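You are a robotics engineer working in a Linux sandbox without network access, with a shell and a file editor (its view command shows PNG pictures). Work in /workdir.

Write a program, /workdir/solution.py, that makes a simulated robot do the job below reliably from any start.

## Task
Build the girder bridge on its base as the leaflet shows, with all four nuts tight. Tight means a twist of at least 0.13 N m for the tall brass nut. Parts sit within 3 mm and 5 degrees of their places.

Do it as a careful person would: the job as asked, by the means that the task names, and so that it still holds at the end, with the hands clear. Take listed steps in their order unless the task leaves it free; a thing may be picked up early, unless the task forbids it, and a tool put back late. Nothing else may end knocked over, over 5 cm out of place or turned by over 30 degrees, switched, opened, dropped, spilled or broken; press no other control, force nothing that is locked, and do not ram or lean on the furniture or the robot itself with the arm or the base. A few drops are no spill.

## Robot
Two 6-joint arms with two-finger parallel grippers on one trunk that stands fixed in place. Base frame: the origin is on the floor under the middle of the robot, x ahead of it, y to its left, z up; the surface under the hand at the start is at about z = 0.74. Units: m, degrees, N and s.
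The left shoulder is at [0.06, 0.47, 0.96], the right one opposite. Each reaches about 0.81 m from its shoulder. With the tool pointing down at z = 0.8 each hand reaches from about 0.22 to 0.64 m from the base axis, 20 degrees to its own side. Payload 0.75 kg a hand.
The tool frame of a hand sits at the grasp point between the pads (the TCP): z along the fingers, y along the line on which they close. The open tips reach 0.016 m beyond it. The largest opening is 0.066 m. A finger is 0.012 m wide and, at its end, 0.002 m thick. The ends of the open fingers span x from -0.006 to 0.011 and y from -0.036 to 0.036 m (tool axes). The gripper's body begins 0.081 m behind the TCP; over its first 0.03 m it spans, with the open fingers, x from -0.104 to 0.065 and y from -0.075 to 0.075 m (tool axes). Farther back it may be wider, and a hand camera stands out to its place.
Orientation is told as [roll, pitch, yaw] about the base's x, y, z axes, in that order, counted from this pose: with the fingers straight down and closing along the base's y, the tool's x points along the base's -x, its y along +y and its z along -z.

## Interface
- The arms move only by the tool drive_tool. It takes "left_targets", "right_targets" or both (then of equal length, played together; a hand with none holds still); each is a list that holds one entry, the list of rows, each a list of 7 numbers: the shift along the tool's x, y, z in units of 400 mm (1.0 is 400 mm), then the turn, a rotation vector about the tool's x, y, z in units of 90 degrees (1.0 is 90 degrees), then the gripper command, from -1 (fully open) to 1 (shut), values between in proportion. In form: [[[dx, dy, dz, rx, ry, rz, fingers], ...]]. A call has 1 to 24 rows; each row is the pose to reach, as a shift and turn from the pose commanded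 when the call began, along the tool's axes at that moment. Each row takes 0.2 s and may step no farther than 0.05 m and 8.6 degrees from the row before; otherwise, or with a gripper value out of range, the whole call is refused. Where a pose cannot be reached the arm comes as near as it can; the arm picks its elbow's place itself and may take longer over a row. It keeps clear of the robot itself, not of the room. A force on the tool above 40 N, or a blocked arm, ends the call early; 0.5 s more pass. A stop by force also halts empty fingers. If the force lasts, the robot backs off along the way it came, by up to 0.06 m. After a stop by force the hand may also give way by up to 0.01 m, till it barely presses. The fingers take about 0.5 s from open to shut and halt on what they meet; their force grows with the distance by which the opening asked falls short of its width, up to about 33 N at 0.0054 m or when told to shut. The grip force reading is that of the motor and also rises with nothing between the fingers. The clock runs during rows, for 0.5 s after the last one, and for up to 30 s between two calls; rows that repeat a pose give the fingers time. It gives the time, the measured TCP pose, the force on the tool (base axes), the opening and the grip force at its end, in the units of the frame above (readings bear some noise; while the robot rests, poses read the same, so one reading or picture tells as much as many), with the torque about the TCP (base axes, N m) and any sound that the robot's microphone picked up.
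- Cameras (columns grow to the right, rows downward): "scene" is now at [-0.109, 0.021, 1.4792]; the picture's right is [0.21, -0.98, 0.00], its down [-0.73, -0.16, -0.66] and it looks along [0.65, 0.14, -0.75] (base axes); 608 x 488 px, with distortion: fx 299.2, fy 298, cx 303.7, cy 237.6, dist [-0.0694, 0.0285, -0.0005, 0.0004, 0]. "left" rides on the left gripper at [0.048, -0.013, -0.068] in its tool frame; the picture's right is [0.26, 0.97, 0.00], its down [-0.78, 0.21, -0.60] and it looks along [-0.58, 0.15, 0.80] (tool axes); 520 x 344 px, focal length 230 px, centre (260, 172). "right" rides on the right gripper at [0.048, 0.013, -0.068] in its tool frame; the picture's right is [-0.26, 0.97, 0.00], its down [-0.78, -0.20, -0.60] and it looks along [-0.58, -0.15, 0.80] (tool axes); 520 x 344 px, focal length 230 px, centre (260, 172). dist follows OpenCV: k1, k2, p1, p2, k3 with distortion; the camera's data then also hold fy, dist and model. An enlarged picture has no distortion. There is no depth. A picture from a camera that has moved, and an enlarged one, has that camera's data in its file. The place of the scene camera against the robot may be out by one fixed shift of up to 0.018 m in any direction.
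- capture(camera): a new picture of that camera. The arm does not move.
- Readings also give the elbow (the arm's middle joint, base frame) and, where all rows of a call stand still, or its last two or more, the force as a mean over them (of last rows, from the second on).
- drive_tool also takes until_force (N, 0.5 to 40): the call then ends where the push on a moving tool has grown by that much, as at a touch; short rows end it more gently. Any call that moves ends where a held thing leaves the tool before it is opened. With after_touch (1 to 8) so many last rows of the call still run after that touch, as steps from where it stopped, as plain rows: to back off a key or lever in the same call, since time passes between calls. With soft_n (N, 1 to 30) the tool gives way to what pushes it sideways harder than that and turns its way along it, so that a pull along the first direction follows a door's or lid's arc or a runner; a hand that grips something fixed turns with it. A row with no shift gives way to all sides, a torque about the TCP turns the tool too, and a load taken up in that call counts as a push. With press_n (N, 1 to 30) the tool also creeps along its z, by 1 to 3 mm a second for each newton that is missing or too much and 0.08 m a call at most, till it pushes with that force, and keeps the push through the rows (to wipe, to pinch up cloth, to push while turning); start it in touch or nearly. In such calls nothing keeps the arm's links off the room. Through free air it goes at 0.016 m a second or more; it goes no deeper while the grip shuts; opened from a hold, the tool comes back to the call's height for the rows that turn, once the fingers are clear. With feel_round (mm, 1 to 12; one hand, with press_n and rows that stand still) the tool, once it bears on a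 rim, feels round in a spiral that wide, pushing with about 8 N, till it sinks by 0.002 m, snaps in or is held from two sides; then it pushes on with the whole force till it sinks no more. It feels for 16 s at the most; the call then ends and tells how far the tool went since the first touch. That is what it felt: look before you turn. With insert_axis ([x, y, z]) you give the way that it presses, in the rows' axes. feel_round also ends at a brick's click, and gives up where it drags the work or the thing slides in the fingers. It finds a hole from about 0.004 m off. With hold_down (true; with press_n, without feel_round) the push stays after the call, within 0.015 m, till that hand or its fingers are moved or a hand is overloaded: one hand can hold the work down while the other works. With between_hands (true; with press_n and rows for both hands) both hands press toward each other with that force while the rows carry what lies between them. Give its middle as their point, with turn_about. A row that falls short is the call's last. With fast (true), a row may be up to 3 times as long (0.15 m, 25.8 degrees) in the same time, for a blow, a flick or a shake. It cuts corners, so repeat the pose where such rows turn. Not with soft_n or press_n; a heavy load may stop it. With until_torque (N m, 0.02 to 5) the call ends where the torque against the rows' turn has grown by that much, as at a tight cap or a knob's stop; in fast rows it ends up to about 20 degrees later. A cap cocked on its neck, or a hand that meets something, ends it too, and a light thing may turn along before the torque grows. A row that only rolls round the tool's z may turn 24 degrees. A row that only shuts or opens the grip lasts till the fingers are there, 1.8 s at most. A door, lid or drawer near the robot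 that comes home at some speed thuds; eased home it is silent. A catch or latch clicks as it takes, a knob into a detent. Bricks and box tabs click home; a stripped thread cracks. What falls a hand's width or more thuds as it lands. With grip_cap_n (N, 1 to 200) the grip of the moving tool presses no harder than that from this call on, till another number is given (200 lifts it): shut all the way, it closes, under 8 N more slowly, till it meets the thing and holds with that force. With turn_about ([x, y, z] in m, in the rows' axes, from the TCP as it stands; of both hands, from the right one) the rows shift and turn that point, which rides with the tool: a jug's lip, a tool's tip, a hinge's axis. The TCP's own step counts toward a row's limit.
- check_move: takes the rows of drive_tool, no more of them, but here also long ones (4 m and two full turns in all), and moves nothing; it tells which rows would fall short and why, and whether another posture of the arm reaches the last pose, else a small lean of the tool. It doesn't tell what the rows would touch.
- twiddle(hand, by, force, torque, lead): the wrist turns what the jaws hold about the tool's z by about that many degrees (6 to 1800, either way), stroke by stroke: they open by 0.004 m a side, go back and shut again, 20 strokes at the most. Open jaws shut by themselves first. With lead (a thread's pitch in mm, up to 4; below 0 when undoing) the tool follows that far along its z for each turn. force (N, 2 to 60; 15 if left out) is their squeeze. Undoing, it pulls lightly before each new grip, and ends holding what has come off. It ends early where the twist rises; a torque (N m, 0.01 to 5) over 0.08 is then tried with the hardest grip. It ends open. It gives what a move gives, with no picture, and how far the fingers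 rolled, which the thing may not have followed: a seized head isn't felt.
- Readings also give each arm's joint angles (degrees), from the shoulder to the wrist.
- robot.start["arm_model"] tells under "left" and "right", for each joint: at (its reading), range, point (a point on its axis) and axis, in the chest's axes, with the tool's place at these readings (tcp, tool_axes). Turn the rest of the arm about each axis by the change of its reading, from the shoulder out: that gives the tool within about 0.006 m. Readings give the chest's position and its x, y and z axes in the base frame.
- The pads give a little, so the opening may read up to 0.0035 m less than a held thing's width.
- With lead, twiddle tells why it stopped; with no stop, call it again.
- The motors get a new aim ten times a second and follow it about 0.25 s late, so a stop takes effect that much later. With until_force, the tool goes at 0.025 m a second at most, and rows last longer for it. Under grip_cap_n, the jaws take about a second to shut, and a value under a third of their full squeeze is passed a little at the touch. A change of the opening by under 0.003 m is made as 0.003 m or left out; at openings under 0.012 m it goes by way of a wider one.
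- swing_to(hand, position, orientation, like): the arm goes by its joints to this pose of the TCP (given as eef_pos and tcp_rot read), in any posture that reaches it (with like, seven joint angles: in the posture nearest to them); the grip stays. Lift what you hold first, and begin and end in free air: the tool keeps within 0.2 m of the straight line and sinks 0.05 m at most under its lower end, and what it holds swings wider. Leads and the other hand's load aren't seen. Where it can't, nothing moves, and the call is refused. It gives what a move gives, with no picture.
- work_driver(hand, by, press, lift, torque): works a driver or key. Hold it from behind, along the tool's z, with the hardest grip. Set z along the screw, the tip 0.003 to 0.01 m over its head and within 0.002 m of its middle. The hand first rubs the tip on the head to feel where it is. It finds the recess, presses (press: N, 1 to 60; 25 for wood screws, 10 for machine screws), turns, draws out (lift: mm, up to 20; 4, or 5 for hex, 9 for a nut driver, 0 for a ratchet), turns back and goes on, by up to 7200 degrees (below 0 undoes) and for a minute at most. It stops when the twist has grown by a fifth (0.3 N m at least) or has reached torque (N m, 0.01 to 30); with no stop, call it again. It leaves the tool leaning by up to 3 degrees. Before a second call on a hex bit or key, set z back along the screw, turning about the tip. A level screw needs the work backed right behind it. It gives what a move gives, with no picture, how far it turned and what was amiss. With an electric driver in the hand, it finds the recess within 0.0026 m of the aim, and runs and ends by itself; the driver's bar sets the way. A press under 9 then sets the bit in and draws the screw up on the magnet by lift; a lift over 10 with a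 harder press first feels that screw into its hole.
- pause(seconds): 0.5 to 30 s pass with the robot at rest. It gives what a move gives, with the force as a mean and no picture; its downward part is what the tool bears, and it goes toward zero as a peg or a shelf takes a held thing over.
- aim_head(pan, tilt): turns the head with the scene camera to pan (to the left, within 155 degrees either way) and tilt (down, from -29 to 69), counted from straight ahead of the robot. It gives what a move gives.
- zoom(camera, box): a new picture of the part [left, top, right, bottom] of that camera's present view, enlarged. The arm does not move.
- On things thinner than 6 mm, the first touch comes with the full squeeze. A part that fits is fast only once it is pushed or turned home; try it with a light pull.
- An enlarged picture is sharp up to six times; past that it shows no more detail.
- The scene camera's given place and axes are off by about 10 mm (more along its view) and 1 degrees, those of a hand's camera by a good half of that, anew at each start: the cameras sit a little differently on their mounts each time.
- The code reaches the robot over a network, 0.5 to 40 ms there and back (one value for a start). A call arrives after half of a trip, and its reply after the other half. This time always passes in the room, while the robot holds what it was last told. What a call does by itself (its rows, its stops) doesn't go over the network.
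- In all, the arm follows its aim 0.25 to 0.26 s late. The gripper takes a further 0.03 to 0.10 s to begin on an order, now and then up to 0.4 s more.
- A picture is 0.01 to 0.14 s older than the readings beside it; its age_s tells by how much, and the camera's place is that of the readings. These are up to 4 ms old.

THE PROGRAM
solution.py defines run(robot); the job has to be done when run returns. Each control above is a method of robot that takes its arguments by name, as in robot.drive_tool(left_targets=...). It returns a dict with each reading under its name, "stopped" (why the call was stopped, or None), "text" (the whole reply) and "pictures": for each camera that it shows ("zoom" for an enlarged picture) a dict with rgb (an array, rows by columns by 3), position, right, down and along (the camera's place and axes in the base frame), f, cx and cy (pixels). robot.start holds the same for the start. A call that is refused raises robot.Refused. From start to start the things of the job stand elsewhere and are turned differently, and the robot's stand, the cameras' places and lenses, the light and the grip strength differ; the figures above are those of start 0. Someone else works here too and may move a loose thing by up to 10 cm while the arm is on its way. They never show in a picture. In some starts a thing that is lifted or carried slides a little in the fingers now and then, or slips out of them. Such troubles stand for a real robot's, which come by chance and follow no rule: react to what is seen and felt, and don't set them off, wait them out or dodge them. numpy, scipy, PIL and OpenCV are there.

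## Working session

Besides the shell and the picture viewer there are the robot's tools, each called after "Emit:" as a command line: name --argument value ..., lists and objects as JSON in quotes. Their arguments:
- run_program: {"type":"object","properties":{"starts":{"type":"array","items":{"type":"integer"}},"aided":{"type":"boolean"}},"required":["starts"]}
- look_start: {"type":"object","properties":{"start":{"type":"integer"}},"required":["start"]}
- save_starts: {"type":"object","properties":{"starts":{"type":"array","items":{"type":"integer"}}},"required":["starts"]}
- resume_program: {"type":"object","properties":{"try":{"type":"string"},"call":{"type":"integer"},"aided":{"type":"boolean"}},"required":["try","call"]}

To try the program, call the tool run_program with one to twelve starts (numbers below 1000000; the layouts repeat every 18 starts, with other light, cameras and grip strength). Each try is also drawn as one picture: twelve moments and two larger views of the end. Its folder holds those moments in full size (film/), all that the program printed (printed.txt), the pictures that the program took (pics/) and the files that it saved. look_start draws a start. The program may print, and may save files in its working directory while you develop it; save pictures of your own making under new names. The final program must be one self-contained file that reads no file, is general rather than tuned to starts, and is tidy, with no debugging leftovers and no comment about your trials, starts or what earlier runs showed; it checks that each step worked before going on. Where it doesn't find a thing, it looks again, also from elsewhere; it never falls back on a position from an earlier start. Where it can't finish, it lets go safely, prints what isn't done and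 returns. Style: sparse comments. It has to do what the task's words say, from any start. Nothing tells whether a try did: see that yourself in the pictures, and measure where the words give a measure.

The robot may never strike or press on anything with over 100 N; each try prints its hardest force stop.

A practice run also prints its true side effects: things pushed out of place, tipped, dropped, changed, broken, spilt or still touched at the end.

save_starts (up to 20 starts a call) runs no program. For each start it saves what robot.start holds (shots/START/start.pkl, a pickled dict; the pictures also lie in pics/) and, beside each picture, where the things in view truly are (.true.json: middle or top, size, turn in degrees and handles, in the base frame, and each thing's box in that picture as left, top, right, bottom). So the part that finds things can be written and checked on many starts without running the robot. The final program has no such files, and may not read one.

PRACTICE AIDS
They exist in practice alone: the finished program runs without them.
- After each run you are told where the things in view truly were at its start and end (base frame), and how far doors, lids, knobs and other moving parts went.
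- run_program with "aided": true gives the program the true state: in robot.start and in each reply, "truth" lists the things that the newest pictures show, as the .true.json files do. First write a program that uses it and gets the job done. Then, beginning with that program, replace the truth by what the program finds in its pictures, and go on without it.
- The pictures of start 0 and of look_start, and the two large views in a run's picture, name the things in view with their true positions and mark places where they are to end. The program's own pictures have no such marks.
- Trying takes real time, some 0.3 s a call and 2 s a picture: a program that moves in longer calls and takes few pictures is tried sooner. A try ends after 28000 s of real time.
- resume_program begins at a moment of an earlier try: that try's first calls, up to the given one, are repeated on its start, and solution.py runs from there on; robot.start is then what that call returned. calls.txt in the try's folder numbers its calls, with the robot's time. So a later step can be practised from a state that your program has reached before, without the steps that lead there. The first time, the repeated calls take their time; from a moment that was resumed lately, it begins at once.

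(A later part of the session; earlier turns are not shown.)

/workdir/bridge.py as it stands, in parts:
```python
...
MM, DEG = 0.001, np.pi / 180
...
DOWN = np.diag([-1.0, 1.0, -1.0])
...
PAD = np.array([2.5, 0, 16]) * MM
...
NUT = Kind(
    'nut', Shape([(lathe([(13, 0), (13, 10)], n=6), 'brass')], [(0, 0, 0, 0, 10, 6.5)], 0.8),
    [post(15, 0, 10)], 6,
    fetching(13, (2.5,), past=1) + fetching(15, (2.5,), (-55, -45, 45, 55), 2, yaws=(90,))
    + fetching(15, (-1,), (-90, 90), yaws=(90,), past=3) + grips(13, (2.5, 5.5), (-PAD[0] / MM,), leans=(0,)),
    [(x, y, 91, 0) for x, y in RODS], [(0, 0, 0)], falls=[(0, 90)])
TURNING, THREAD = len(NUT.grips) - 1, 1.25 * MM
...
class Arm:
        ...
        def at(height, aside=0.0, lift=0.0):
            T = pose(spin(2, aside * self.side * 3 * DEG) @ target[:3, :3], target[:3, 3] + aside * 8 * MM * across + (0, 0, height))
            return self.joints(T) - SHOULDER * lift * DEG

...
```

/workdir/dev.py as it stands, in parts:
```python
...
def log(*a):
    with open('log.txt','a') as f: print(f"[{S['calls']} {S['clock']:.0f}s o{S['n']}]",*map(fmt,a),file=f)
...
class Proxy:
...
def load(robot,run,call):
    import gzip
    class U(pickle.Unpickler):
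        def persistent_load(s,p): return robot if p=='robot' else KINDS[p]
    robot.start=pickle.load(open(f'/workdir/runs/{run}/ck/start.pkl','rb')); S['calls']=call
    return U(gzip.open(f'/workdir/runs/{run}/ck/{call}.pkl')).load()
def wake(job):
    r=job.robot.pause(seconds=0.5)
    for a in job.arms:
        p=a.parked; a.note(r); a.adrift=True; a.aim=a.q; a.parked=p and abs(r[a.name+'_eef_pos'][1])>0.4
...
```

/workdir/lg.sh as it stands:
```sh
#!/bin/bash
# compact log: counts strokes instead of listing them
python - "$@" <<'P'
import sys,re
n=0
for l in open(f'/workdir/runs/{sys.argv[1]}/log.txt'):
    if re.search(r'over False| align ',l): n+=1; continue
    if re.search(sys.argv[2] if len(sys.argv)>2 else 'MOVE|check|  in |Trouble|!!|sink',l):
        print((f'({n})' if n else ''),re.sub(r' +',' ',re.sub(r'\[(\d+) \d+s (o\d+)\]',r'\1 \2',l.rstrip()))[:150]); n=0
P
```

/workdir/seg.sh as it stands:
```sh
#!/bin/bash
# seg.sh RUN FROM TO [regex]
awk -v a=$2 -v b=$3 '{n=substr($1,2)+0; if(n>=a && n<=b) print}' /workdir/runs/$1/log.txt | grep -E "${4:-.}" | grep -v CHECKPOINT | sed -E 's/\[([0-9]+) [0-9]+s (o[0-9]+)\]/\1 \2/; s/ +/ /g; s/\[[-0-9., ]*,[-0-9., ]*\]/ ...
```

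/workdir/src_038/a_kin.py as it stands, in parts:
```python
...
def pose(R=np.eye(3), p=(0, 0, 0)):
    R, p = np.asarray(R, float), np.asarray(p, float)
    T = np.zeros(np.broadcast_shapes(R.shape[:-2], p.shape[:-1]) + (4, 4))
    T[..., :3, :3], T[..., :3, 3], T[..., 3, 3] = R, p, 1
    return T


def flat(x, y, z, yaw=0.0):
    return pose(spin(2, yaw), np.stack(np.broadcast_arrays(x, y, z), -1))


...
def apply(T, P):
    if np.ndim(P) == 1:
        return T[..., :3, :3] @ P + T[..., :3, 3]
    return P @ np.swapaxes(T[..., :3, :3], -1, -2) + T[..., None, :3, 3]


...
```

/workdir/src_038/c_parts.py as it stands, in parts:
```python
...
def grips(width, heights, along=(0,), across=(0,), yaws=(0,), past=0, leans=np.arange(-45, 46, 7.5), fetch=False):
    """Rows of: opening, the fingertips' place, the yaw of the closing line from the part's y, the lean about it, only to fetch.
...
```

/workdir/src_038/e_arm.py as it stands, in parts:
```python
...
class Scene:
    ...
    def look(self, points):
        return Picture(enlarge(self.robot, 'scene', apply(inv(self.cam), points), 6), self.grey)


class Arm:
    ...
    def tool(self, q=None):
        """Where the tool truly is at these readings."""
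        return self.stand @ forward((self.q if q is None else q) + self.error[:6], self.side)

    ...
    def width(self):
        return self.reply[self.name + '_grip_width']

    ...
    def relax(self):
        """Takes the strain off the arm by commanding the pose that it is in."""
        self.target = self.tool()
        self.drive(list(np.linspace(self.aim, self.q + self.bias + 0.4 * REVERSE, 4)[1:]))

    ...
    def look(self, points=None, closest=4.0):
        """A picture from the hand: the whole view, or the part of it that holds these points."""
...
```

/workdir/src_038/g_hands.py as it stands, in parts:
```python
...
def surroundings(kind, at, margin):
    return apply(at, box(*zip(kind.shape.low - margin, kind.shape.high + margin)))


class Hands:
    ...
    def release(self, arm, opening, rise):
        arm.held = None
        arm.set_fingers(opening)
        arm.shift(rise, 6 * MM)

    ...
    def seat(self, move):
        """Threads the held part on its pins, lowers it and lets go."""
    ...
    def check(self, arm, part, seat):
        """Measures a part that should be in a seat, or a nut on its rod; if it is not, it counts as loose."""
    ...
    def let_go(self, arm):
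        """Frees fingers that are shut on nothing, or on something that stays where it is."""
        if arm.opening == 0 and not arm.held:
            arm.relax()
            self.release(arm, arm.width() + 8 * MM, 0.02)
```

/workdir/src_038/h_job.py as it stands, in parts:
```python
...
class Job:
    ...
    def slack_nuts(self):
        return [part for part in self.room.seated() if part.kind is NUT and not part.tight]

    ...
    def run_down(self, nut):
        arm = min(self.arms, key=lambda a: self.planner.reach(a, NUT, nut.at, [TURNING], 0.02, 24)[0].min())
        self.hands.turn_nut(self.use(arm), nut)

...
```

```bash
cd /workdir && W=190 ./seg.sh 038_start18 1400 1680 'twist|width|TROUBLE|check|MOVE| down'; echo; W=190 ./seg.sh 038_start23 1600 1700 'twist|width|TROUBLE|check|MOVE| down'; ls runs/038_start18 | head; sed -n 1570,1625p runs/038_start18/calls.txt | cut -c1-200
```

```text
1407 o379 twist 5.30 300.90 False 0.13 0.00 [ 1 -1 -2 -2 1 -5 -3 0 -3]
1413 o383 check 0.83 [ -0.4 -0.3 4.5 -0.2 0.1 -119.6]
1421 o384 down [-0.2 -0. -0. 0.6 0.4 0.2] [-0.1 0.3 -0. ]
1422 o384 width 12.20 13.00 24.10
1439 o384 twist 4.52 300.03 False 0.13 0.00 [-1 3 0 -2 -1 -2 -6 -5 -2]
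1445 o388 check 0.82 [ -0.4 -0.3 3.7 -0.4 -0. -119.6]
1453 o389 down [ 0. 0.2 -0.4 0.3 0.2 0.1] [-0.3 0. 0.4]
1454 o389 width 12.20 13.00 24.00
1471 o389 twist 3.71 300.19 False 0.13 0.00 [-3 -4 -1 2 3 -5 -5 -3 -1]
1477 o393 check 0.78 [ -0.3 -0.2 2.9 -0.3 0. -119.2]
1485 o394 down [-0. -0.8 -0.2 0.5 0.3 -0. ] [0.7 0.1 0.1]
1486 o394 width 12.20 13.00 23.70
1503 o394 twist 2.92 300.93 False 0.13 0.00 [ 2 -8 2 2 0 -1 -2 -5 -4]
1509 o398 check 0.70 [ -0.4 -0.2 2. -0.5 0.1 -119.3]
1517 o399 down [-0.2 0.1 -0.6 0.4 0.3 -0.2] [-0.2 0.3 0.6]
1518 o399 width 12.20 13.00 23.70
1535 o399 twist 2.01 300.64 False 0.13 0.00 [ 0 0 0 2 -3 -7 -3 -3 -4]
1541 o403 check 0.70 [ -0.3 -0.3 1.2 -0.6 -0.2 -119.6]
1549 o404 down [-0.6 0.3 0.7 0.6 0.3 0.2] [-0.5 0.7 -0.7]
1550 o404 width 12.20 13.00 24.50
1567 o404 twist 1.17 299.94 False 0.13 0.00 [ 2 -2 -5 0 -4 2 -5 -7 -1]
1573 o408 check 0.83 [ -0.3 -0.3 0.4 -0.7 -0.3 -119.4]
1581 o409 down [-0.6 -0.4 0.9 0.6 0.2 0.3] [ 0.2 0.7 -0.9]
1582 o409 width 12.20 13.00 23.90
1593 o409 TROUBLE the left arm was stopped: stopped in row 1 (left hand): the held thing left the tool; the commanded pose is now the measured one bridge.py", line 1099, in roll
1612 o410 down [-0.8 -0.3 -0.6 0.8 0.8 0.3] [0.2 1. 0.6]
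1613 o410 width 12.40 13.00 24.00
1619 o410 TROUBLE the left arm was stopped: stopped in row 1 (left hand): the held thing left the tool; the commanded pose is now the measured one bridge.py", line 1099, in roll
1640 o411 down [ 0.2 0.4 -0.8 0.1 -0.2 -0.1] [-0.4 -0.2 0.8]
1641 o411 width 13.10 13.00 23.70
1646 o411 TROUBLE the left arm was stopped: stopped in row 1 (left hand): the held thing left the tool; the commanded pose is now the measured one bridge.py", line 1099, in roll
1667 o412 down [ 0.1 0.6 0.8 -0.2 -0.2 0.2] [-0.5 -0.1 -0.8]
1668 o412 width 13.10 13.00 24.30
1673 o412 TROUBLE the left arm was stopped: stopped in row 1 (left hand): the held thing left the tool; the commanded pose is now the measured one bridge.py", line 1099, in roll

1606 o424 down [ 0.1 -0.9 -0.7 -0. -0.1 0.1] [ 0.9 -0.1 0.7]
1607 o424 width 12.30 13.00 21.70
1624 o424 twist 1.26 299.89 False 0.10 0.00 [-1 3 -1 0 2 -4 1 0 -2]
1630 o428 check 0.74 [ -0. -0.2 0.4 -0.6 -0.3 -120.2]
1639 o429 down [ 0.7 0.1 0.4 -0.1 -0.2 0. ] [-0.1 -0.7 -0.4]
1640 o429 width 12.30 13.00 21.70
1649 o429 twist 0.45 83.75 False 0.10 -12.30 [ 1 5 8 8 13 11 14 13 1]
1650 o429 TROUBLE the left arm was stopped: stopped in row 1 (left hand): the held thing left the tool; the commanded pose is now the measured one ridge.py", line 1106, in relax
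1674 o430 down [-0.3 0.5 0.8 -0.1 -0.3 -0.1] [-0.4 0.2 -0.8]
1675 o430 width 12.30 13.00 22.20
1677 o430 twist 0.45 22.40 True 0.10 1.00 [ 0 20 13]
1683 o434 check 0.86 [ -0.2 0. 0. 0.1 -0.2 115.8]
1683 o434 MOVE nut r lean 0 pad [-2.5 0. 2.5] c 3.1=0.2+0.4 drop 0 [ 463.5 -292.3]->[295. -20. 740.] 
1690 o438 down [-0.8 0.4 1.3 -0.1 -0.1 0.1] [-0.6 0.6 -1.3]
1691 o438 width 12.30 13.00 21.80
calls.txt
ck
film
film.png
log.txt
o
p
pics
printed.txt
solution.py
1570 2145.1 s drive_tool
1571 2145.1 s zoom
1572 2145.2 s zoom
1573 2145.3 s capture
1574 2152.2 s drive_tool
1575 2157.6 s drive_tool
1576 2158.7 s drive_tool
1577 2161.4 s drive_tool
1578 2161.5 s zoom
1579 2161.6 s zoom
1580 2161.6 s capture
1581 2164.6 s drive_tool
1582 2165.8 s drive_tool
1583 2166.9 s drive_tool
1584 2168.1 s drive_tool
1585 2169.2 s drive_tool
1586 2170.0 s drive_tool
1587 2170.7 s drive_tool
1588 2171.5 s drive_tool
1589 2172.2 s drive_tool
1590 2172.9 s drive_tool
1591 2173.7 s drive_tool
1592 2174.4 s drive_tool
1593 2175.8 s drive_tool
1594 2177.1 s drive_tool
1595 2178.3 s drive_tool
1596 2179.6 s drive_tool
1597 2180.4 s swing_to
1598 2183.7 s drive_tool
1599 2183.7 s zoom
1600 2183.8 s zoom
1601 2183.9 s zoom
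1602 2184.0 s zoom
1603 2184.1 s zoom
1604 2184.1 s zoom
1605 2184.2 s zoom
1606 2184.3 s zoom
1607 2193.6 s drive_tool
1608 2196.3 s drive_tool
1609 2196.4 s zoom
1610 2196.5 s zoom
1611 2196.5 s capture
1612 2199.3 s drive_tool
1613 2200.4 s drive_tool
1614 2201.5 s drive_tool
1615 2202.3 s drive_tool
1616 2203.0 s drive_tool
1617 2203.8 s drive_tool
1618 2204.5 s drive_tool
1619 2205.1 s drive_tool
1620 2206.3 s drive_tool
1621 2207.5 s drive_tool
1622 2208.8 s drive_tool
1623 2209.6 s swing_to
1624 2212.8 s drive_tool
1625 2212.9 s zoom
```

```bash
cd /workdir && for r in runs/038_start*; do echo $r; grep -E 'twist .* True' $r/log.txt | sed -E 's/ +/ /g' | cut -c1-130; done
```

```text
runs/038_start18
[1025 1393s o294] twist 0.76 21.93 True 0.13 1.10 [ 0 18 20]
[1305 1785s o350] twist 1.16 103.59 True 0.12 0.00 [ 0 4 3 -1 5 15 15 23 21]
runs/038_start20
runs/038_start21
[929 1221s o262] twist 0.41 96.14 True 0.08 0.80 [ 2 -1 2 13 14 16 20 20 17]
[1216 1600s o314] twist 0.72 73.43 True 0.09 0.80 [ 0 1 1 9 12 14 17 18]
[1486 1976s o367] twist 0.60 85.91 True 0.09 0.40 [ 0 0 4 6 8 19 23 22]
[1795 2403s o433] twist 0.76 65.03 True 0.09 0.40 [ 0 6 7 6 14 14 16 20 26]
runs/038_start22
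[968 1304s o243] twist 0.71 86.17 True 0.10 0.30 [ 0 -1 -2 1 8 19 20 30]
[1261 1710s o304] twist 0.73 85.91 True 0.10 0.00 [ 0 -5 1 4 15 17 25 24]
[1560 2139s o367] twist 0.23 49.81 True 0.08 0.00 [ 0 2 11 15 21 27]
[1865 2579s o462] twist 0.44 68.49 True 0.09 0.30 [ 0 0 5 19 19 21 26]
runs/038_start23
[1070 1446s o301] twist 1.09 109.04 True 0.12 0.60 [ 0 -5 1 6 14 14 21 21 19]
[1344 1827s o351] twist 1.17 103.88 True 0.12 0.60 [ 0 2 4 1 6 12 21 17 19]
[1677 2300s o430] twist 0.45 22.40 True 0.10 1.00 [ 0 20 13]
[2003 2764s o498] twist -0.09 22.45 True 0.10 1.00 [ 0 17 16]
runs/038_start24
[875 1109s o290] twist 0.30 91.01 True 0.10 0.00 [ 0 1 6 -1 10 8 15 18 30]
[1172 1502s o369] twist 0.59 75.42 True 0.11 0.30 [ 9 2 9 11 17 14 19 25 22]
[1463 1894s o446] twist 0.41 91.32 True 0.11 0.60 [ 0 2 -1 5 13 22 20 23 25]
[1754 2298s o522] twist 0.41 99.38 True 0.11 0.00 [ 0 2 1 1 3 19 23 24]
runs/038_start25
[1073 1456s o316] twist 0.73 109.24 True 0.10 0.00 [-2 -3 1 6 16 16 22 22 23]
[1347 1825s o367] twist 1.05 95.91 True 0.11 0.00 [ 2 2 5 10 6 11 17 18 26]
[1648 2240s o432] twist 0.09 68.13 True 0.10 0.00 [ 0 2 4 14 16 21 26]
[1959 2678s o500] twist 0.14 73.11 True 0.10 0.00 [ 0 0 2 7 15 18 21 32]
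runs/038_start26
[999 1359s o256] twist 0.82 101.08 True 0.08 0.00 [ 1 0 8 8 13 16 16 23 25]
[1270 1737s o307] twist 1.06 98.72 True 0.09 0.00 [ 0 2 -3 0 6 18 25 25]
[1564 2152s o368] twist 0.19 73.50 True 0.12 0.00 [ 0 3 2 13 12 17 21 25]
[1868 2577s o428] twist 0.48 81.18 True 0.11 0.00 [ 0 2 2 6 21 23 23]
runs/038_start28
runs/038_start32
[1003 1353s o272] twist 0.88 108.38 True 0.13 0.20 [ 1 -1 3 3 11 17 21 22 28]
[1267 1714s o321] twist 0.57 103.58 True 0.13 0.10 [ 0 2 0 -1 6 13 17 25 29]
[1557 2121s o379] twist 0.17 77.51 True 0.15 0.70 [ 0 -3 3 9 13 17 21 20 27]
[1861 2552s o443] twist 0.31 73.47 True 0.14 0.20 [ 0 -8 3 9 11 12 20 28]
runs/038_start34
[1037 1440s o378] twist 0.57 78.10 True 0.10 0.60 [ 0 2 3 14 19 16 24 20 22]
[1337 1857s o441] twist 0.63 65.06 True 0.10 0.60 [ 0 4 9 8 15 15 19 18 24]
[1644 2312s o553] twist 0.31 85.88 True 0.11 0.30 [ 0 3 3 2 21 17 18 28]
[1947 2742s o634] twist 0.23 91.37 True 0.11 0.30 [ 0 2 1 6 9 18 16 21 25]
runs/038_start35
[937 1235s o265] twist 0.11 108.87 True 0.10 0.00 [-3 -3 -3 6 11 13 17 23 25]
[1217 1629s o321] twist 0.53 105.91 True 0.11 0.00 [ 2 9 6 9 9 14 15 25 26]
[1513 2040s o396] twist 0.22 72.78 True 0.12 0.00 [ 0 -2 3 11 9 20 14 30]
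[1807 2453s o471] twist 0.46 77.88 True 0.12 0.00 [ 0 -2 3 7 14 16 14 22 27]
```

```bash
cd /workdir && cat src/c_parts.py
```

```text
# ---------------------------------------------------------------- the kit and the gripper (mm; origin at the bottom middle, x along the length)

ROD_X, ROD_Y, PIN_X, PITCH, TOP = 101.6, 38.1, 33.87, 12.7, 15.6
BOTH = (-1, 1)
RODS = [(a * ROD_X, b * ROD_Y) for a in BOTH for b in BOTH]
PAD = np.array([2.5, 0, 16]) * MM
# sections of a finger: z, its span in x, and its span in y beyond half the opening
FINGER = np.array([(16, -3.5, 8.5, 0, 2), (-52, -26, 31, 7.3, 26), (-81, -18, 23, 6.5, 28)])


def hand_shape(opening):
    half = opening / 2 / MM
    fingers = [np.vstack([box((x0, x1), (s * (half + y0), s * (half + y1)), (z,)) for z, x0, x1, y0, y1 in FINGER]) for s in BOTH]
    body = [box(54, 156, (-104, -81)), box((-115, 30), 70, (-160, -100)), lathe([(90, -240), (90, -150)], n=8)]
    return Shape([(V, 'grey') for V in fingers + body], step=200)


FOREARM_SHAPE = Shape([(box((-30, 330), 80, (-35, 35)), 'grey')], step=400)


def finger_skin():
    points = []
    for z in (16, 13, 9, 4, -2, -9, -17, -26, -35, -44, -52, -62, -72):
        x0, x1, y0, y1 = (np.interp(-z, -FINGER[:, 0], column) for column in FINGER.T[1:])
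        points += [(x, y, z, 0.02 * (16 - z)) for x in np.linspace(x0, x1, int((x1 - x0) / 7) + 2) for y in (y0, y1)]
        points += [(x, y, z, 0.02 * (16 - z)) for x in (x0, x1) for y in np.linspace(y0, y1, int((y1 - y0) / 8) + 2)[1:-1]]
    return np.array(points) * MM


SKIN = finger_skin()
# balls (x, y, z, radius) that fill the rail, the camera, the motor, the depth camera and the wrist
BODY = np.array([(x, y, -92, 12) for x in (-15, 0, 15) for y in range(-66, 67, 12)] + [(54, y, -76, 14) for y in (-13, 0, 13)]
                + [(x, y, -122, 24) for x in (-30, 0) for y in (-15, 15)] + [(x, 0, z, 28) for x in (-65, -90) for z in (-122, -138)]
                + [(0, 0, z, 40) for z in (-160, -185, -210)]) * MM
HAND_CORNERS = np.array([(0, s * 58, -92, 26) for s in BOTH] + [(54, 0, -76, 20), (-90, 0, -128, 32), (0, 0, -195, 40)]) * MM
HAND_BALLS = np.vstack([SKIN, SKIN * [1, -1, 1, 1], BODY])
SLIDES = np.outer(np.repeat([1, -1, 0], [len(SKIN), len(SKIN), len(BODY)]), [0, 1, 0, 0])


def gripper(opening):
    """The gripper as balls (x, y, z, radius) in the tool frame, for each opening."""
    return HAND_BALLS + np.asarray(opening)[..., None, None] / 2 * SLIDES


def slab(length, width, low, high, x=0.0, y=0.0):
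    return x, y, (low + high) / 2, length / 2, width / 2, (high - low) / 2, 0


def post(diameter, low, high, x=0.0, y=0.0):
    return x, y, (low + high) / 2, 0, 0, (high - low) / 2, diameter / 2


def pin(foot, top, at=(0, 0), cone=3.5):
    return lathe([(6, foot), (6, top - cone), (3, top)], at, 12), 'grey'


def walls(length, width, low, high, colour):
    return [(box(length, (s * width / 2, s * (width / 2 - 1.5)), (low, high)), colour) for s in BOTH]


def grips(width, heights, along=(0,), across=(0,), yaws=(0,), past=0, leans=np.arange(-45, 46, 7.5), fetch=False):
    """Rows of: opening, the fingertips' place, the yaw of the closing line from the part's y, the lean about it, only to fetch.

    Leaning fingers reach `past` the middle of a round thing, lest they squeeze it out.
    """
    return [(width, *((x, y, z + 6 * abs(np.sin(lean * DEG))) - past * np.sin(lean * DEG) * spin(2, yaw * DEG)[:, 0]), yaw, lean, fetch)
            for z, x, y, yaw, lean in product(heights, along, across, yaws, leans)]


def fetching(width, heights, leans=(-55, -45, -30, -15, 0, 15, 30, 45, 55), fetch=1.0, **where):
    """Grips that bring a part near, or set it upright, but are not fit to seat it."""
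    return grips(width, heights, leans=leans, fetch=fetch, **where)


class Kind:
    """A sort of part: its looks, the room it takes, its symmetry, its grips, its seats (x, y, z, yaw) on the base's top, and how it can fall."""

    def __init__(self, name, shape, blocks, symmetry=2, holds=(), seats=(), holes=(), tips=101, falls=()):
        self.name, self.shape, self.colour = name, shape, shape.solids[0][1]
        self.blocks = np.float32(blocks) * np.float32(MM)
        self.turns = flat(0, 0, 0, np.arange(symmetry) * 2 * np.pi / symmetry)
        self.round = symmetry > 6
        self.seats = [flat(x * MM, y * MM, (TOP + z) * MM, yaw * DEG) for x, y, z, yaw in seats]
        self.holes, self.tips = np.array(holes) * MM, (TOP + tips) * MM
        self.ends = [np.eye(4)] + [pose(spin(0, np.pi), 2 * shape.middle * (0, 0, 1))] * (symmetry > 2)
        self.rests = [np.eye(4)]
        for R in (spin(axis, angle * DEG) for axis, angle in falls):
            self.rests.append(pose(R, -np.r_[(R @ shape.middle)[:2], (shape.at @ R[2]).min()]))
        edge = pose(p=shape.low * (1, 0, 0))
        self.tipped = [edge @ pose(spin(1, -70 * DEG)) @ inv(edge)] * (symmetry == 2)  # let go like this, it comes down upright
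        width, x, y, z, yaw, self.leans, fetch = np.array(holds, float).reshape(-1, 7).T
        R = spin(2, yaw * DEG) @ spin(1, self.leans * DEG) @ DOWN
        self.grips = pose(R, np.c_[x, y, z] * MM - R @ PAD)
        self.widths, self.firm, self.styles = width * MM, fetch == 0, self.leans + 100 * yaw + 1e5 * fetch
        self.effort = np.square(self.leans / 28) + np.square(x / 18) + 4 * fetch + 0.03 * (z - z.min(initial=99)) * (fetch == 0)
        body = place(BODY, self.grips)
        self.effort[(self.distance(body[..., :3]) - body[..., 3]).min(1) < 4 * MM] = np.inf

    def distance(self, P):
        d = np.maximum(np.abs(P[..., None, :] - self.blocks[:, :3]) - self.blocks[:, 3:6], 0)
        return np.hypot(np.maximum(np.hypot(d[..., 0], d[..., 1]) - self.blocks[:, 6], 0), d[..., 2]).min(-1)


BASE = Kind(
    'base',
    Shape([(box(270, 116, (TOP - 12, TOP)), 'wood'), (box(124, 112, (TOP, TOP + 0.2)), 'teal')]
          + [pin(TOP, TOP + 102, at, 4.5) for at in RODS], step=2.5),
    [slab(270, 116, 0, TOP)] + [post(6, TOP, TOP + 102, *at) for at in RODS])
PIER = Kind(
    'pier', Shape([(lathe([(21, 0), (22, 0.5), (22, 35.5), (21, 36)], n=36), 'cream')], [(0, 0, 0, 0, 36, 6.7)], 1.5),
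    [post(22, 0, 36)], 36, grips(22, (19, 25), past=2) + fetching(22, (25,), (-62, -55, 55, 62), past=2) + fetching(22, (12,), (-90, 90), past=4),
    [(x, y, 0, 0) for x, y in RODS], [(0, 0, 0)], falls=[(1, 90)])
GIRDER = Kind(
    'girder',
    Shape([(box(101.6, 31.75, (10.5, 12)), 'green'), *walls(101.6, 31.75, 0, 11.8, 'green'), pin(12, 21)],
          [(0, PITCH * (i + 0.5), s * PITCH / 2, 10.5, 12, 4) for i in range(-4, 4) for s in BOTH]
          + [(0, s * ROD_Y, 0, 10.5, 12, 6.5) for s in BOTH]),
    [slab(101.6, 31.75, 0, 12), post(6, 12, 22)], 2,
    grips(31.75, (3,), range(-36, 37, 12)) + fetching(6, (13.6,), yaws=range(0, 180, 30), past=1)
    + fetching(31.75, (2,), (-125, 125)),
    [(s * ROD_X, 0, 25.5, 90) for s in BOTH], [(s * ROD_Y, 0, 10.5) for s in BOTH], falls=[(0, 90), (0, 151), (1, 170)])
DECK = Kind(
    'deck',
    Shape([(box(241.3, 50.8, (0, 1.5)), 'blue'), *walls(241.3, 50.8, 0.2, 12, 'blue')],
          [(0, PITCH * i, PITCH * j, 0, 1.5, 4) for i in range(-9, 10) for j in (-1.5, -0.5, 0.5, 1.5) if abs(i) != 8 or abs(j) > 1]
          + [(0, s * ROD_X, 0, 0, 1.5, 6.5) for s in BOTH], 3),
    [slab(241.3, 50.8, 0, 12)], 2, grips(50.8, (2.5,), range(-30, 31, 15)), [(0, 0, 37.5, 0)], [(s * ROD_X, 0, 0) for s in BOTH], 46.5,
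    falls=[(0, 180)])
TRUSS = Kind(
    'truss',
    Shape([(lathe([(14, 0), (14, 52)], (s * ROD_X, 0)), 'red') for s in BOTH]
          + [(box(191, 12, (42, 52)), 'red'), (box(191, 16, (0, 1.5)), 'red'), (box(191, 2, (0.2, 12)), 'red')]
          + [pin(52, 61, (s * PIN_X, 0)) for s in BOTH], [(i, s * ROD_X, 0, 0, 52, 6.8) for i, s in enumerate(BOTH)], 2.5),
    [slab(217.2, 14, 0, 52)] + [post(6, 52, 62, s * PIN_X) for s in BOTH], 2,
    grips(12, (43,), range(-30, 31, 15)) + fetching(6, (53,), (-55, -45, 45, 55), along=(-PIN_X, PIN_X), yaws=(90,)),
    [(0, s * ROD_Y, 37.5, 0) for s in BOTH], [(s * ROD_X, 0, 0) for s in BOTH], falls=[(0, 90)])
TIE = Kind(
    'tie',
    Shape([(box(95.25, 19.05, (0, 1.5)), 'yellow'), *walls(44, 19.05, 0.2, 12, 'yellow')],
          [(0, PITCH * i, 0, 0, 1.5, 4) for i in range(-2, 3)] + [(0, s * ROD_Y, 0, 0, 1.5, 6.5) for s in BOTH], 1.5),
    [slab(95.25, 19.05, 0, 1.5), slab(44, 19.05, 0, 12)], 2,
    grips(19.05, (3,), (-12, 0, 12)) + fetching(44, (3.5,), across=(-8.8, 8.8), yaws=(90,))
    + fetching(19.05, (-0.8,), (-125, 125)),
    [(x, 0, 89.5, 90) for x in (-ROD_X, -PIN_X, PIN_X, ROD_X)], [(s * ROD_Y, 0, 0) for s in BOTH], falls=[(0, 90), (0, 180)])
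NUT = Kind(
    'nut', Shape([(lathe([(13, 0), (13, 10)], n=6), 'brass')], [(0, 0, 0, 0, 10, 6.5)], 0.8),
    [post(15, 0, 10)], 6,
    fetching(13, (2.5,), past=1) + fetching(15, (2.5,), (-55, -45, 45, 55), 2, yaws=(90,))
    + fetching(15, (-1,), (-90, 90), yaws=(90,), past=3) + grips(13, (2.5, 5.5), (-PAD[0] / MM,), leans=(0,)),
    [(x, y, 91, 0) for x, y in RODS], [(0, 0, 0)], falls=[(0, 90)])
TURNING, THREAD = len(NUT.grips) - 1, 1.25 * MM
NUT.effort[TURNING] = np.inf  # this grip clears the tie, but is too shallow to carry by
KIT = (PIER, GIRDER, DECK, TRUSS, TIE, NUT)
```

```bash
cd /workdir; ls runs/038_start18/ck | sort -n | tail -15 | tr '\n' ' '; ls runs/038_start18/p | sort -n | tail -30 | tr '\n' ' '
```

```text
1646.pkl 1659.pkl 1673.pkl 1686.pkl 1699.pkl 1712.pkl 1725.pkl 1738.pkl 1748.pkl 1761.pkl 1774.pkl 1787.pkl 1801.pkl 1814.pkl 1827.pkl 1757.png 1758.png 1759.png 1760.png 1761.png 1764.png 1765.png 1766.png 1780.png 1781.png 1782.png 1783.png 1784.png 1785.png 1786.png 1787.png 1790.png 1791.png 1792.png 1807.png 1808.png 1809.png 1810.png 1811.png 1812.png 1813.png 1814.png 1817.png 1818.png 1819.png 
```

```bash
cd /workdir && cat > solution.py <<'E'
import sys; sys.path.insert(0,'/workdir')
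from dev import *
def run(robot):
    job=load(Proxy(robot),'038_start18',1573); wake(job)
    _roll=Arm.roll
    def roll(s,a):
        try: t=_roll(s,a)
        finally:
            nut=job.slack_nuts()[0]
            log('  roll',a/DEG,s.q[5]/DEG,(s.aim[5]-s.q[5])/DEG,-s.tool()[:3,2]@s.reply[s.name+'_ft_torque'],s.width()*1e3,s.reply[s.name+'_grasp_force'],(apply(s.tool(),PAD*(0,0,1))-nut.at[:3,3])*1e3,s.reply[s.name+'_ft_force'])
            s.look(surroundings(NUT,nut.at,0.008),6)
        return t
    Arm.roll=roll
    for k in range(2):
        try: job.run_down(job.slack_nuts()[0])
        except Exception:
            log(traceback.format_exc()[-300:]); 
            for arm in job.arms: job.hands.let_go(arm)
E
```

```text
(no output)
```

Emit:
resume_program --try "038_start18" --call 1573

```text
start 18: the program ran to its end; ended at 2204 s after 57 calls; force stops 0; side effects: none; picture: runs/039_start18/film.png
truly, at the start (base frame, m): bridge base middle [0.528, -0.025, 0.798], turned -90.0 degrees; cream pier middle [0.651, 0.213, 0.758], turned 172.0 degrees; cream pier middle [0.695, 0.276, 0.758], turned -94.0 degrees; cream pier middle [0.559, 0.312, 0.758], turned -140.0 degrees; cream pier middle [0.624, 0.13, 0.758], turned 175.0 degrees; green cross girder middle [0.527, 0.168, 0.75], turned 3.0 degrees; green cross girder middle [0.368, 0.154, 0.75], turned -14.0 degrees; blue bridge deck middle [0.413, -0.025, 0.746], turned -90.0 degrees; red side truss middle [0.352, -0.072, 0.77], turned 83.0 degrees; red side truss middle [0.284, 0.038, 0.77], turned 91.0 degrees; yellow top tie middle [0.3, 0.303, 0.746], turned -102.0 degrees; yellow top tie middle [0.406, 0.326, 0.746], turned -105.0 degrees; yellow top tie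 middle [0.744, 0.364, 0.746], turned 18.0 degrees; yellow top tie middle [0.351, 0.269, 0.746], turned -88.0 degrees; tall brass nut middle [0.476, -0.239, 0.745], turned 135.0 degrees; tall brass nut middle [0.542, -0.232, 0.745], turned -141.0 degrees
truly, at the end (base frame, m): bridge base middle [0.41, -0.019, 0.798], turned -92.0 degrees; cream pier middle [0.369, -0.12, 0.774], turned 110.0 degrees; cream pier middle [0.452, 0.081, 0.774], turned -140.0 degrees; cream pier middle [0.376, 0.083, 0.774], turned -154.0 degrees; cream pier middle [0.445, -0.122, 0.774], turned 173.0 degrees; green cross girder middle [0.407, -0.121, 0.792], turned 178.0 degrees; green cross girder middle [0.414, 0.082, 0.792], turned -2.0 degrees; blue bridge deck middle [0.41, -0.019, 0.799], turned -92.0 degrees; red side truss middle [0.449, -0.021, 0.824], turned 88.0 degrees; red side truss middle [0.373, -0.018, 0.824], turned 88.0 degrees; yellow top tie middle [0.412, 0.014, 0.851], turned -2.0 degrees; yellow top tie middle [0.409, -0.053, 0.851], turned 178.0 degrees; yellow top tie middle [0.407, -0.121, 0.851], turned -2.0 degrees; yellow top tie middle [0.414, 0.082, 0.851], turned -2.0 degrees; tall brass nut middle [0.376, 0.083, 0.852], turned 54.0 degrees; tall brass nut middle [0.542, -0.232, 0.745], turned -141.0 degrees
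```

```bash
cd /workdir && grep -vE 'CHECKPOINT|align' runs/039_start18/log.txt | sed -E 's/ +/ /g' | cut -c1-170
```

```text
[1582 2162s o1] base 4 0.81 [ 0. 0. 0. -0. 0. -0.] hand [-0.3 0.2 0.9 0.3 0.2 0.2]
[1583 2164s o1] down [-0.2 -0.6 1.1 0.4 0.3 0. ] [ 0.5 0.3 -1.1]
[1584 2166s o1] width 12.20 13.00 24.00
[1585 2167s o1] roll 18.00 123.29 -0.56 0.09 12.20 23.70 [0.2 0.1 4.3] [-1.9, 3.5, 3.8]
[1587 2168s o1] roll 18.00 105.34 -0.60 0.15 12.20 24.60 [0.1 0.2 4.2] [-1.2, 0.5, 2.5]
[1589 2169s o1] roll 18.00 87.32 -0.59 0.22 12.20 24.00 [0.2 0.3 4.3] [-2.4, 2.9, 2.3]
[1591 2170s o1] roll 5.00 82.58 -0.85 0.23 12.20 23.90 [0.2 0.3 4.3] [-2.7, 2.4, 1.3]
[1593 2171s o1] roll 5.00 77.58 -0.85 0.27 12.20 23.30 [0.1 0.3 4.2] [0.1, 0.8, 2.3]
[1595 2172s o1] roll 5.00 72.67 -0.94 0.26 12.40 24.30 [0.1 0.3 4.2] [-0.8, 0.2, 2.2]
[1597 2172s o1] roll 5.00 67.66 -0.92 0.27 12.40 23.90 [-0.3 0.2 4.2] [-1.5, 1.5, 3.7]
[1599 2173s o1] roll 5.00 62.76 -1.03 0.27 12.90 24.20 [-0.9 0.1 4.1] [-1.4, 1.2, 3.2]
[1601 2174s o1] roll 5.00 57.63 -0.90 0.26 13.10 24.30 [-1.4 0.1 4.1] [-2.5, 3.4, 4.6]
[1603 2175s o1] roll 5.00 52.55 -0.82 0.22 13.10 24.30 [-2.2 0.4 4. ] [-3.7, 2.8, 3.6]
[1605 2176s o1] !! drive_tool stopped in row 1 (left hand): the held thing left the tool; the commanded pose is now the measured one ['stopped in row 1 (left hand): the h
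[1605 2176s o1] roll 5.00 47.02 0.00 -0.07 0.00 18.60 [-3.3 0.4 2.7] [-4.1, 4.9, -0.1]
[1606 2176s o1] ^^^^^^^^^
 File "/workdir/bridge.py", line 941, in drive
 raise Trouble(f'the {self.name} arm was stopped: {self.reply["stopped"] or "out of reach"}')
bridge.Trouble: the left arm was stopped: stopped in row 1 (left hand): the held thing left the tool; the commanded pose is now the measured one

[1616 2189s o2] base 4 0.69 [ 1.2 4.8 0. 0. 0. -1.7] hand [ 0.2 -1.3 -1.7 -0.3 0.2 0.2]
[1618 2195s o2] down [ 1. 1.1 -0.1 -0.2 -0.1 0.4] [-1. -1. 0.1]
[1619 2196s o2] width 12.40 13.00 24.00
[1620 2197s o2] roll 18.00 121.51 -0.91 0.21 12.60 24.30 [-0.7 -1.7 5.7] [1.3, -1.5, 3.8]
[1622 2198s o2] roll 5.00 116.53 -0.94 0.25 12.90 23.40 [-1.1 -2.2 5.7] [-2.1, 2.8, 2.4]
[1624 2199s o2] roll 5.00 111.27 -0.68 0.22 13.10 24.10 [-1.3 -2.7 5.3] [-0.6, -0.7, 3.6]
[1626 2200s o2] !! drive_tool stopped in row 1 (left hand): the held thing left the tool; the commanded pose is now the measured one ['stopped in row 1 (left hand): the h
[1626 2200s o2] roll 5.00 105.82 0.00 -0.04 0.00 18.80 [-5.5 -5.9 5.2] [-3.6, 5.1, -0.6]
[1627 2200s o2] ^^^^^^^^^
 File "/workdir/bridge.py", line 941, in drive
 raise Trouble(f'the {self.name} arm was stopped: {self.reply["stopped"] or "out of reach"}')
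bridge.Trouble: the left arm was stopped: stopped in row 1 (left hand): the held thing left the tool; the commanded pose is now the measured one
```

```bash
cd /workdir && cat > solution.py <<'E'
import sys; sys.path.insert(0,'/workdir')
from dev import *
def run(robot):
    job=load(Proxy(robot),'038_start18',1573); wake(job)
    nut=job.slack_nuts()[0]; H=job.hands
    def twist(self,arm,nut):
        w=arm.width(); rec=[]; p0=apply(arm.tool(),PAD*(0,0,1))
        for k in range(26):
            t=arm.roll(5*DEG); rec.append((t*100,(arm.q[5]-arm.aim[5])/DEG*100,(arm.width()-w)*1e4,np.linalg.norm((apply(arm.tool(),PAD*(0,0,1))-p0)[:2])*1e4))
            if arm.width()-w>0.6*MM: break
        log('w',w*1e3,(p0-nut.at[:3,3])*1e3,'\n',np.round(np.array(rec).T).astype(int))
        arm.relax(); self.release(arm,0.019,0.02)
        self.check(arm,nut,flat(*nut.seat[:2,3],NUT.seats[0][2,3]))
    Hands.twist=twist
    for x,z in ((-2.5,5.5),(-2.5,3),(0,5.5),(0,3),(1,3)):
        R=DOWN; NUT.grips[TURNING]=pose(R,np.array([x,0,z])*MM-R@PAD)
        log('GRIP',x,z)
        try: job.run_down(nut)
        except Exception:
            log(traceback.format_exc()[-200:]); 
            for arm in job.arms: job.hands.let_go(arm)
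E
```

```text
(no output)
```

Emit:
resume_program --try "038_start18" --call 1573

```text
start 18: the program ran to its end; ended at 2263 s after 101 calls; force stops 0; side effects: none; picture: runs/040_start18/film.png
truly, at the start (base frame, m): bridge base middle [0.528, -0.025, 0.798], turned -90.0 degrees; cream pier middle [0.651, 0.213, 0.758], turned 172.0 degrees; cream pier middle [0.695, 0.276, 0.758], turned -94.0 degrees; cream pier middle [0.559, 0.312, 0.758], turned -140.0 degrees; cream pier middle [0.624, 0.13, 0.758], turned 175.0 degrees; green cross girder middle [0.527, 0.168, 0.75], turned 3.0 degrees; green cross girder middle [0.368, 0.154, 0.75], turned -14.0 degrees; blue bridge deck middle [0.413, -0.025, 0.746], turned -90.0 degrees; red side truss middle [0.352, -0.072, 0.77], turned 83.0 degrees; red side truss middle [0.284, 0.038, 0.77], turned 91.0 degrees; yellow top tie middle [0.3, 0.303, 0.746], turned -102.0 degrees; yellow top tie middle [0.406, 0.326, 0.746], turned -105.0 degrees; yellow top tie middle [0.744, 0.364, 0.746], turned 18.0 degrees; yellow top tie middle [0.351, 0.269, 0.746], turned -88.0 degrees; tall brass nut middle [0.476, -0.239, 0.745], turned 135.0 degrees; tall brass nut middle [0.542, -0.232, 0.745], turned -141.0 degrees
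truly, at the end (base frame, m): bridge base middle [0.407, -0.02, 0.798], turned -90.0 degrees; cream pier middle [0.369, -0.122, 0.774], turned 111.0 degrees; cream pier middle [0.37, 0.081, 0.774], turned -153.0 degrees; cream pier middle [0.444, -0.122, 0.774], turned 174.0 degrees; green cross girder middle [0.406, -0.122, 0.792], turned 180.0 degrees; green cross girder middle [0.407, 0.081, 0.792], turned 0.0 degrees; blue bridge deck middle [0.406, -0.02, 0.799], turned -90.0 degrees; red side truss middle [0.445, -0.021, 0.824], turned 90.0 degrees; red side truss middle [0.369, -0.02, 0.824], turned 90.0 degrees; yellow top tie middle [0.408, 0.013, 0.851], turned 0.0 degrees; yellow top tie middle [0.407, -0.055, 0.851], turned 180.0 degrees; yellow top tie middle [0.406, -0.122, 0.851], turned 0.0 degrees; yellow top tie middle [0.408, 0.081, 0.851], turned 0.0 degrees; tall brass nut middle [0.37, 0.082, 0.852], turned 52.0 degrees; tall brass nut middle [0.542, -0.232, 0.745], turned -141.0 degrees; tall brass nut middle [0.368, -0.122, 0.852], turned 172.0 degrees
```

```bash
cd /workdir && grep -vE 'CHECKPOINT|align' runs/040_start18/log.txt | cut -c1-170
```

```text
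[1574 2146s o0] GRIP -2.50 5.50
[1582 2162s o1]  base 4 0.80 [ 0.  0.  0. -0.  0. -0.] hand [-0.3  0.4  0.7  0.4  0.2  0.3]
[1584 2167s o1]  down [ 0.8 -0.2  0.4 -0.2  0.2 -0.2] [ 0.2 -0.8 -0.4]
[1585 2169s o1]  width 12.20 13.00 23.20
[1601 2180s o1] w 12.20 [-0.  -0.9  5.1] 
 [[10  8 15 14 10 13 13 16 19 23 28 29 31 26 21 20]
 [42 43 50 29 73 56 82 81 68 75 66 79 83 78 82 54]
 [ 0  0  0  0  0  0  0  0  0  0  0  0  0  2  4  7]
 [ 1  2  3  4  5  6  8  9 11 14 15 16 16 19 25 29]]
[1607 2184s o2]  base 4 0.81 [ 0.   0.1  0.   0.   0.  -0. ] hand [-0.2  0.1  0.3  0.1 -0.  -0. ]
[1607 2184s o5]  check 0.83 [  -0.4   -0.3    0.5    0.1    0.5 -179.4]
[1607 2184s o5] GRIP -2.50 3
[1612 2193s o6]  base 4 0.81 [-0. -0.  0.  0.  0.  0.] hand [-0.7  0.5  0.7  0.4  0.4  0.2]
[1614 2199s o6]  down [ 0.6 -0.8  0.3  0.1  0.   0.3] [ 0.8 -0.6 -0.3]
[1615 2200s o6]  width 12.20 13.00 23.60
[1619 2203s o6] w 12.20 [ 0.3 -0.6  2.6] 
 [[27 29 20 23]
 [83 77 60 55]
 [ 0  2  4  7]
 [ 2  5 11 19]]
[1625 2207s o7]  base 4 0.80 [-0.   0.2  0.   0.   0.  -0.1] hand [-1.1  0.3  0.3  0.1  0.6 -0.1]
[1625 2207s o10]  check 0.78 [  -0.4   -0.1    0.3    0.8    0.2 -179.9]
[1625 2207s o10] GRIP 0 5.50
[1630 2214s o11]  base 4 0.81 [-0. -0.  0. -0.  0.  0.] hand [-0.9  0.6  1.   0.5  0.5  0.3]
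[1631 2217s o11]  down [-0.8 -0.6  0.2  0.5  0.5  0.2] [ 0.4  0.9 -0.2]
[1632 2219s o11]  width 12.20 13.00 24.10
[1636 2222s o11] w 12.20 [0.2 3.4 4.1] 
 [[ 33  36  32  28]
 [ 87  82  81 111]
 [  2   2   4   9]
 [  2   5   6   9]]
[1642 2225s o12]  base 4 0.82 [-0.   0.1  0.   0.   0.  -0. ] hand [-1.   0.2  0.  -0.   0.5  0.1]
[1642 2225s o15]  check 0.85 [ -0.6  -0.2   0.3   0.5   0.1 173.9]
[1642 2225s o15] GRIP 0 3
[1647 2231s o16]  base 4 0.81 [-0. -0.  0. -0.  0.  0.] hand [-0.9  0.7  1.3  0.6  0.5  0.2]
[1649 2237s o16]  down [ 0.3 -0.1  0.9 -0.2 -0.1  0.1] [ 0.1 -0.4 -0.9]
[1650 2238s o16]  width 12.20 13.00 23.70
[1652 2240s o16] w 12.20 [0.1 2.2 2. ] 
 [[33 29]
 [86 80]
 [ 2  7]
 [ 4 11]]
[1658 2243s o17]  base 4 0.83 [ 0.   0.1 -0.   0.   0.  -0. ] hand [-0.6  0.4 -0.   0.1  0.2  0.1]
[1658 2243s o20]  check 0.85 [ -0.4  -0.2   0.5  -0.4  -0.1 173.5]
[1658 2243s o20] GRIP 1 3
[1663 2250s o21]  base 4 0.81 [-0. -0.  0.  0.  0.  0.] hand [-1.1  0.8  1.1  0.8  0.5  0.2]
[1665 2256s o21]  down [-0.5  0.6  0.8 -0.1 -0.   0.1] [-0.6  0.6 -0.8]
[1666 2257s o21]  width 12.20 13.00 23.80
[1668 2259s o21] w 12.20 [0.1 4.1 2.1] 
 [[ 36  30]
 [ 95 101]
 [  2   7]
 [  2   6]]
[1674 2262s o22]  base 4 0.83 [-0.1 -0.1  0.   0.   0.   0. ] hand [-1.   0.4  0.2  0.2  0.5  0.2]
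[1674 2262s o25]  check 0.89 [ -0.5  -0.2   0.1  -0.4   0.4 172.9]
```

```bash
cd /workdir && ./lg.sh 038_start20 'MOVE truss|TROUBLE|survey' | head -30; ls runs/038_start20/film
```

```text
 10 o0 survey [544.2 -19.1] -86.46 missing [0, 0, 0, 0, 0, 0]
(49) 456 o171 MOVE truss l lean 0 pad [ 0. 0. 43.] c 1.0=0.1+0.0 drop 0 [363.9 -49.7]->[550. 180. 740.]
(2) 487 o195 TROUBLE the nut is not where it was ridge.py", line 1556, in grasp
 496 o195 survey [545.2 -19. ] -86.42 missing [0, 0, 0, 0, 0, 0]
(6) 545 o209 MOVE truss r lean -8 pad [ 0. 0. 43.8] c 0.2=0.0+0.1 drop 0 [308.2 -52.6]->[410.4 -33.5 793.1] SEAT
(5) 586 o224 MOVE truss l lean -22 pad [ 0. 0. 45.3] c 0.9=0.0+0.2 drop 0 [549.9 180.9]->[486.1 -26.7 793.1] SEAT
(1) 597 o226 TROUBLE the truss has slipped out of the fingers bridge.py", line 938, in drive
 610 o226 survey [448.3 -30.1] -84.91 missing [0, 0, 0, 1, 0, 0]
 641 o230 TROUBLE no truss is to be found ridge.py", line 1964, in fetch
 650 o230 survey [448.3 -30. ] -84.91 missing [0, 0, 0, 1, 0, 0]
 681 o234 TROUBLE no truss is to be found ridge.py", line 1964, in fetch
 690 o234 survey [448.3 -30.1] -84.91 missing [0, 0, 0, 1, 0, 0]
 721 o238 TROUBLE no truss is to be found ridge.py", line 1964, in fetch
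 730 o238 survey [448.3 -30. ] -84.91 missing [0, 0, 0, 1, 0, 0]
 761 o242 TROUBLE no truss is to be found ridge.py", line 1964, in fetch
 770 o242 survey [448.3 -30. ] -84.91 missing [0, 0, 0, 1, 0, 0]
 801 o246 TROUBLE no truss is to be found ridge.py", line 1964, in fetch
 810 o246 survey [448.3 -30. ] -84.91 missing [0, 0, 0, 1, 0, 0]
 841 o250 TROUBLE no truss is to be found ridge.py", line 1964, in fetch
 850 o250 survey [448.3 -30. ] -84.91 missing [0, 0, 0, 1, 0, 0]
 881 o254 TROUBLE no truss is to be found ridge.py", line 1964, in fetch
 890 o254 survey [448.3 -30. ] -84.92 missing [0, 0, 0, 1, 0, 0]
 921 o258 TROUBLE no truss is to be found ridge.py", line 1964, in fetch
 930 o258 survey [448.3 -30. ] -84.91 missing [0, 0, 0, 1, 0, 0]
 961 o262 TROUBLE no truss is to be found ridge.py", line 1964, in fetch
00_0s.png
01_48s.png
02_90s.png
03_151s.png
04_214s.png
05_307s.png
06_432s.png
07_592s.png
08_817s.png
09_1006s.png
10_1177s.png
11_1333s.png
```

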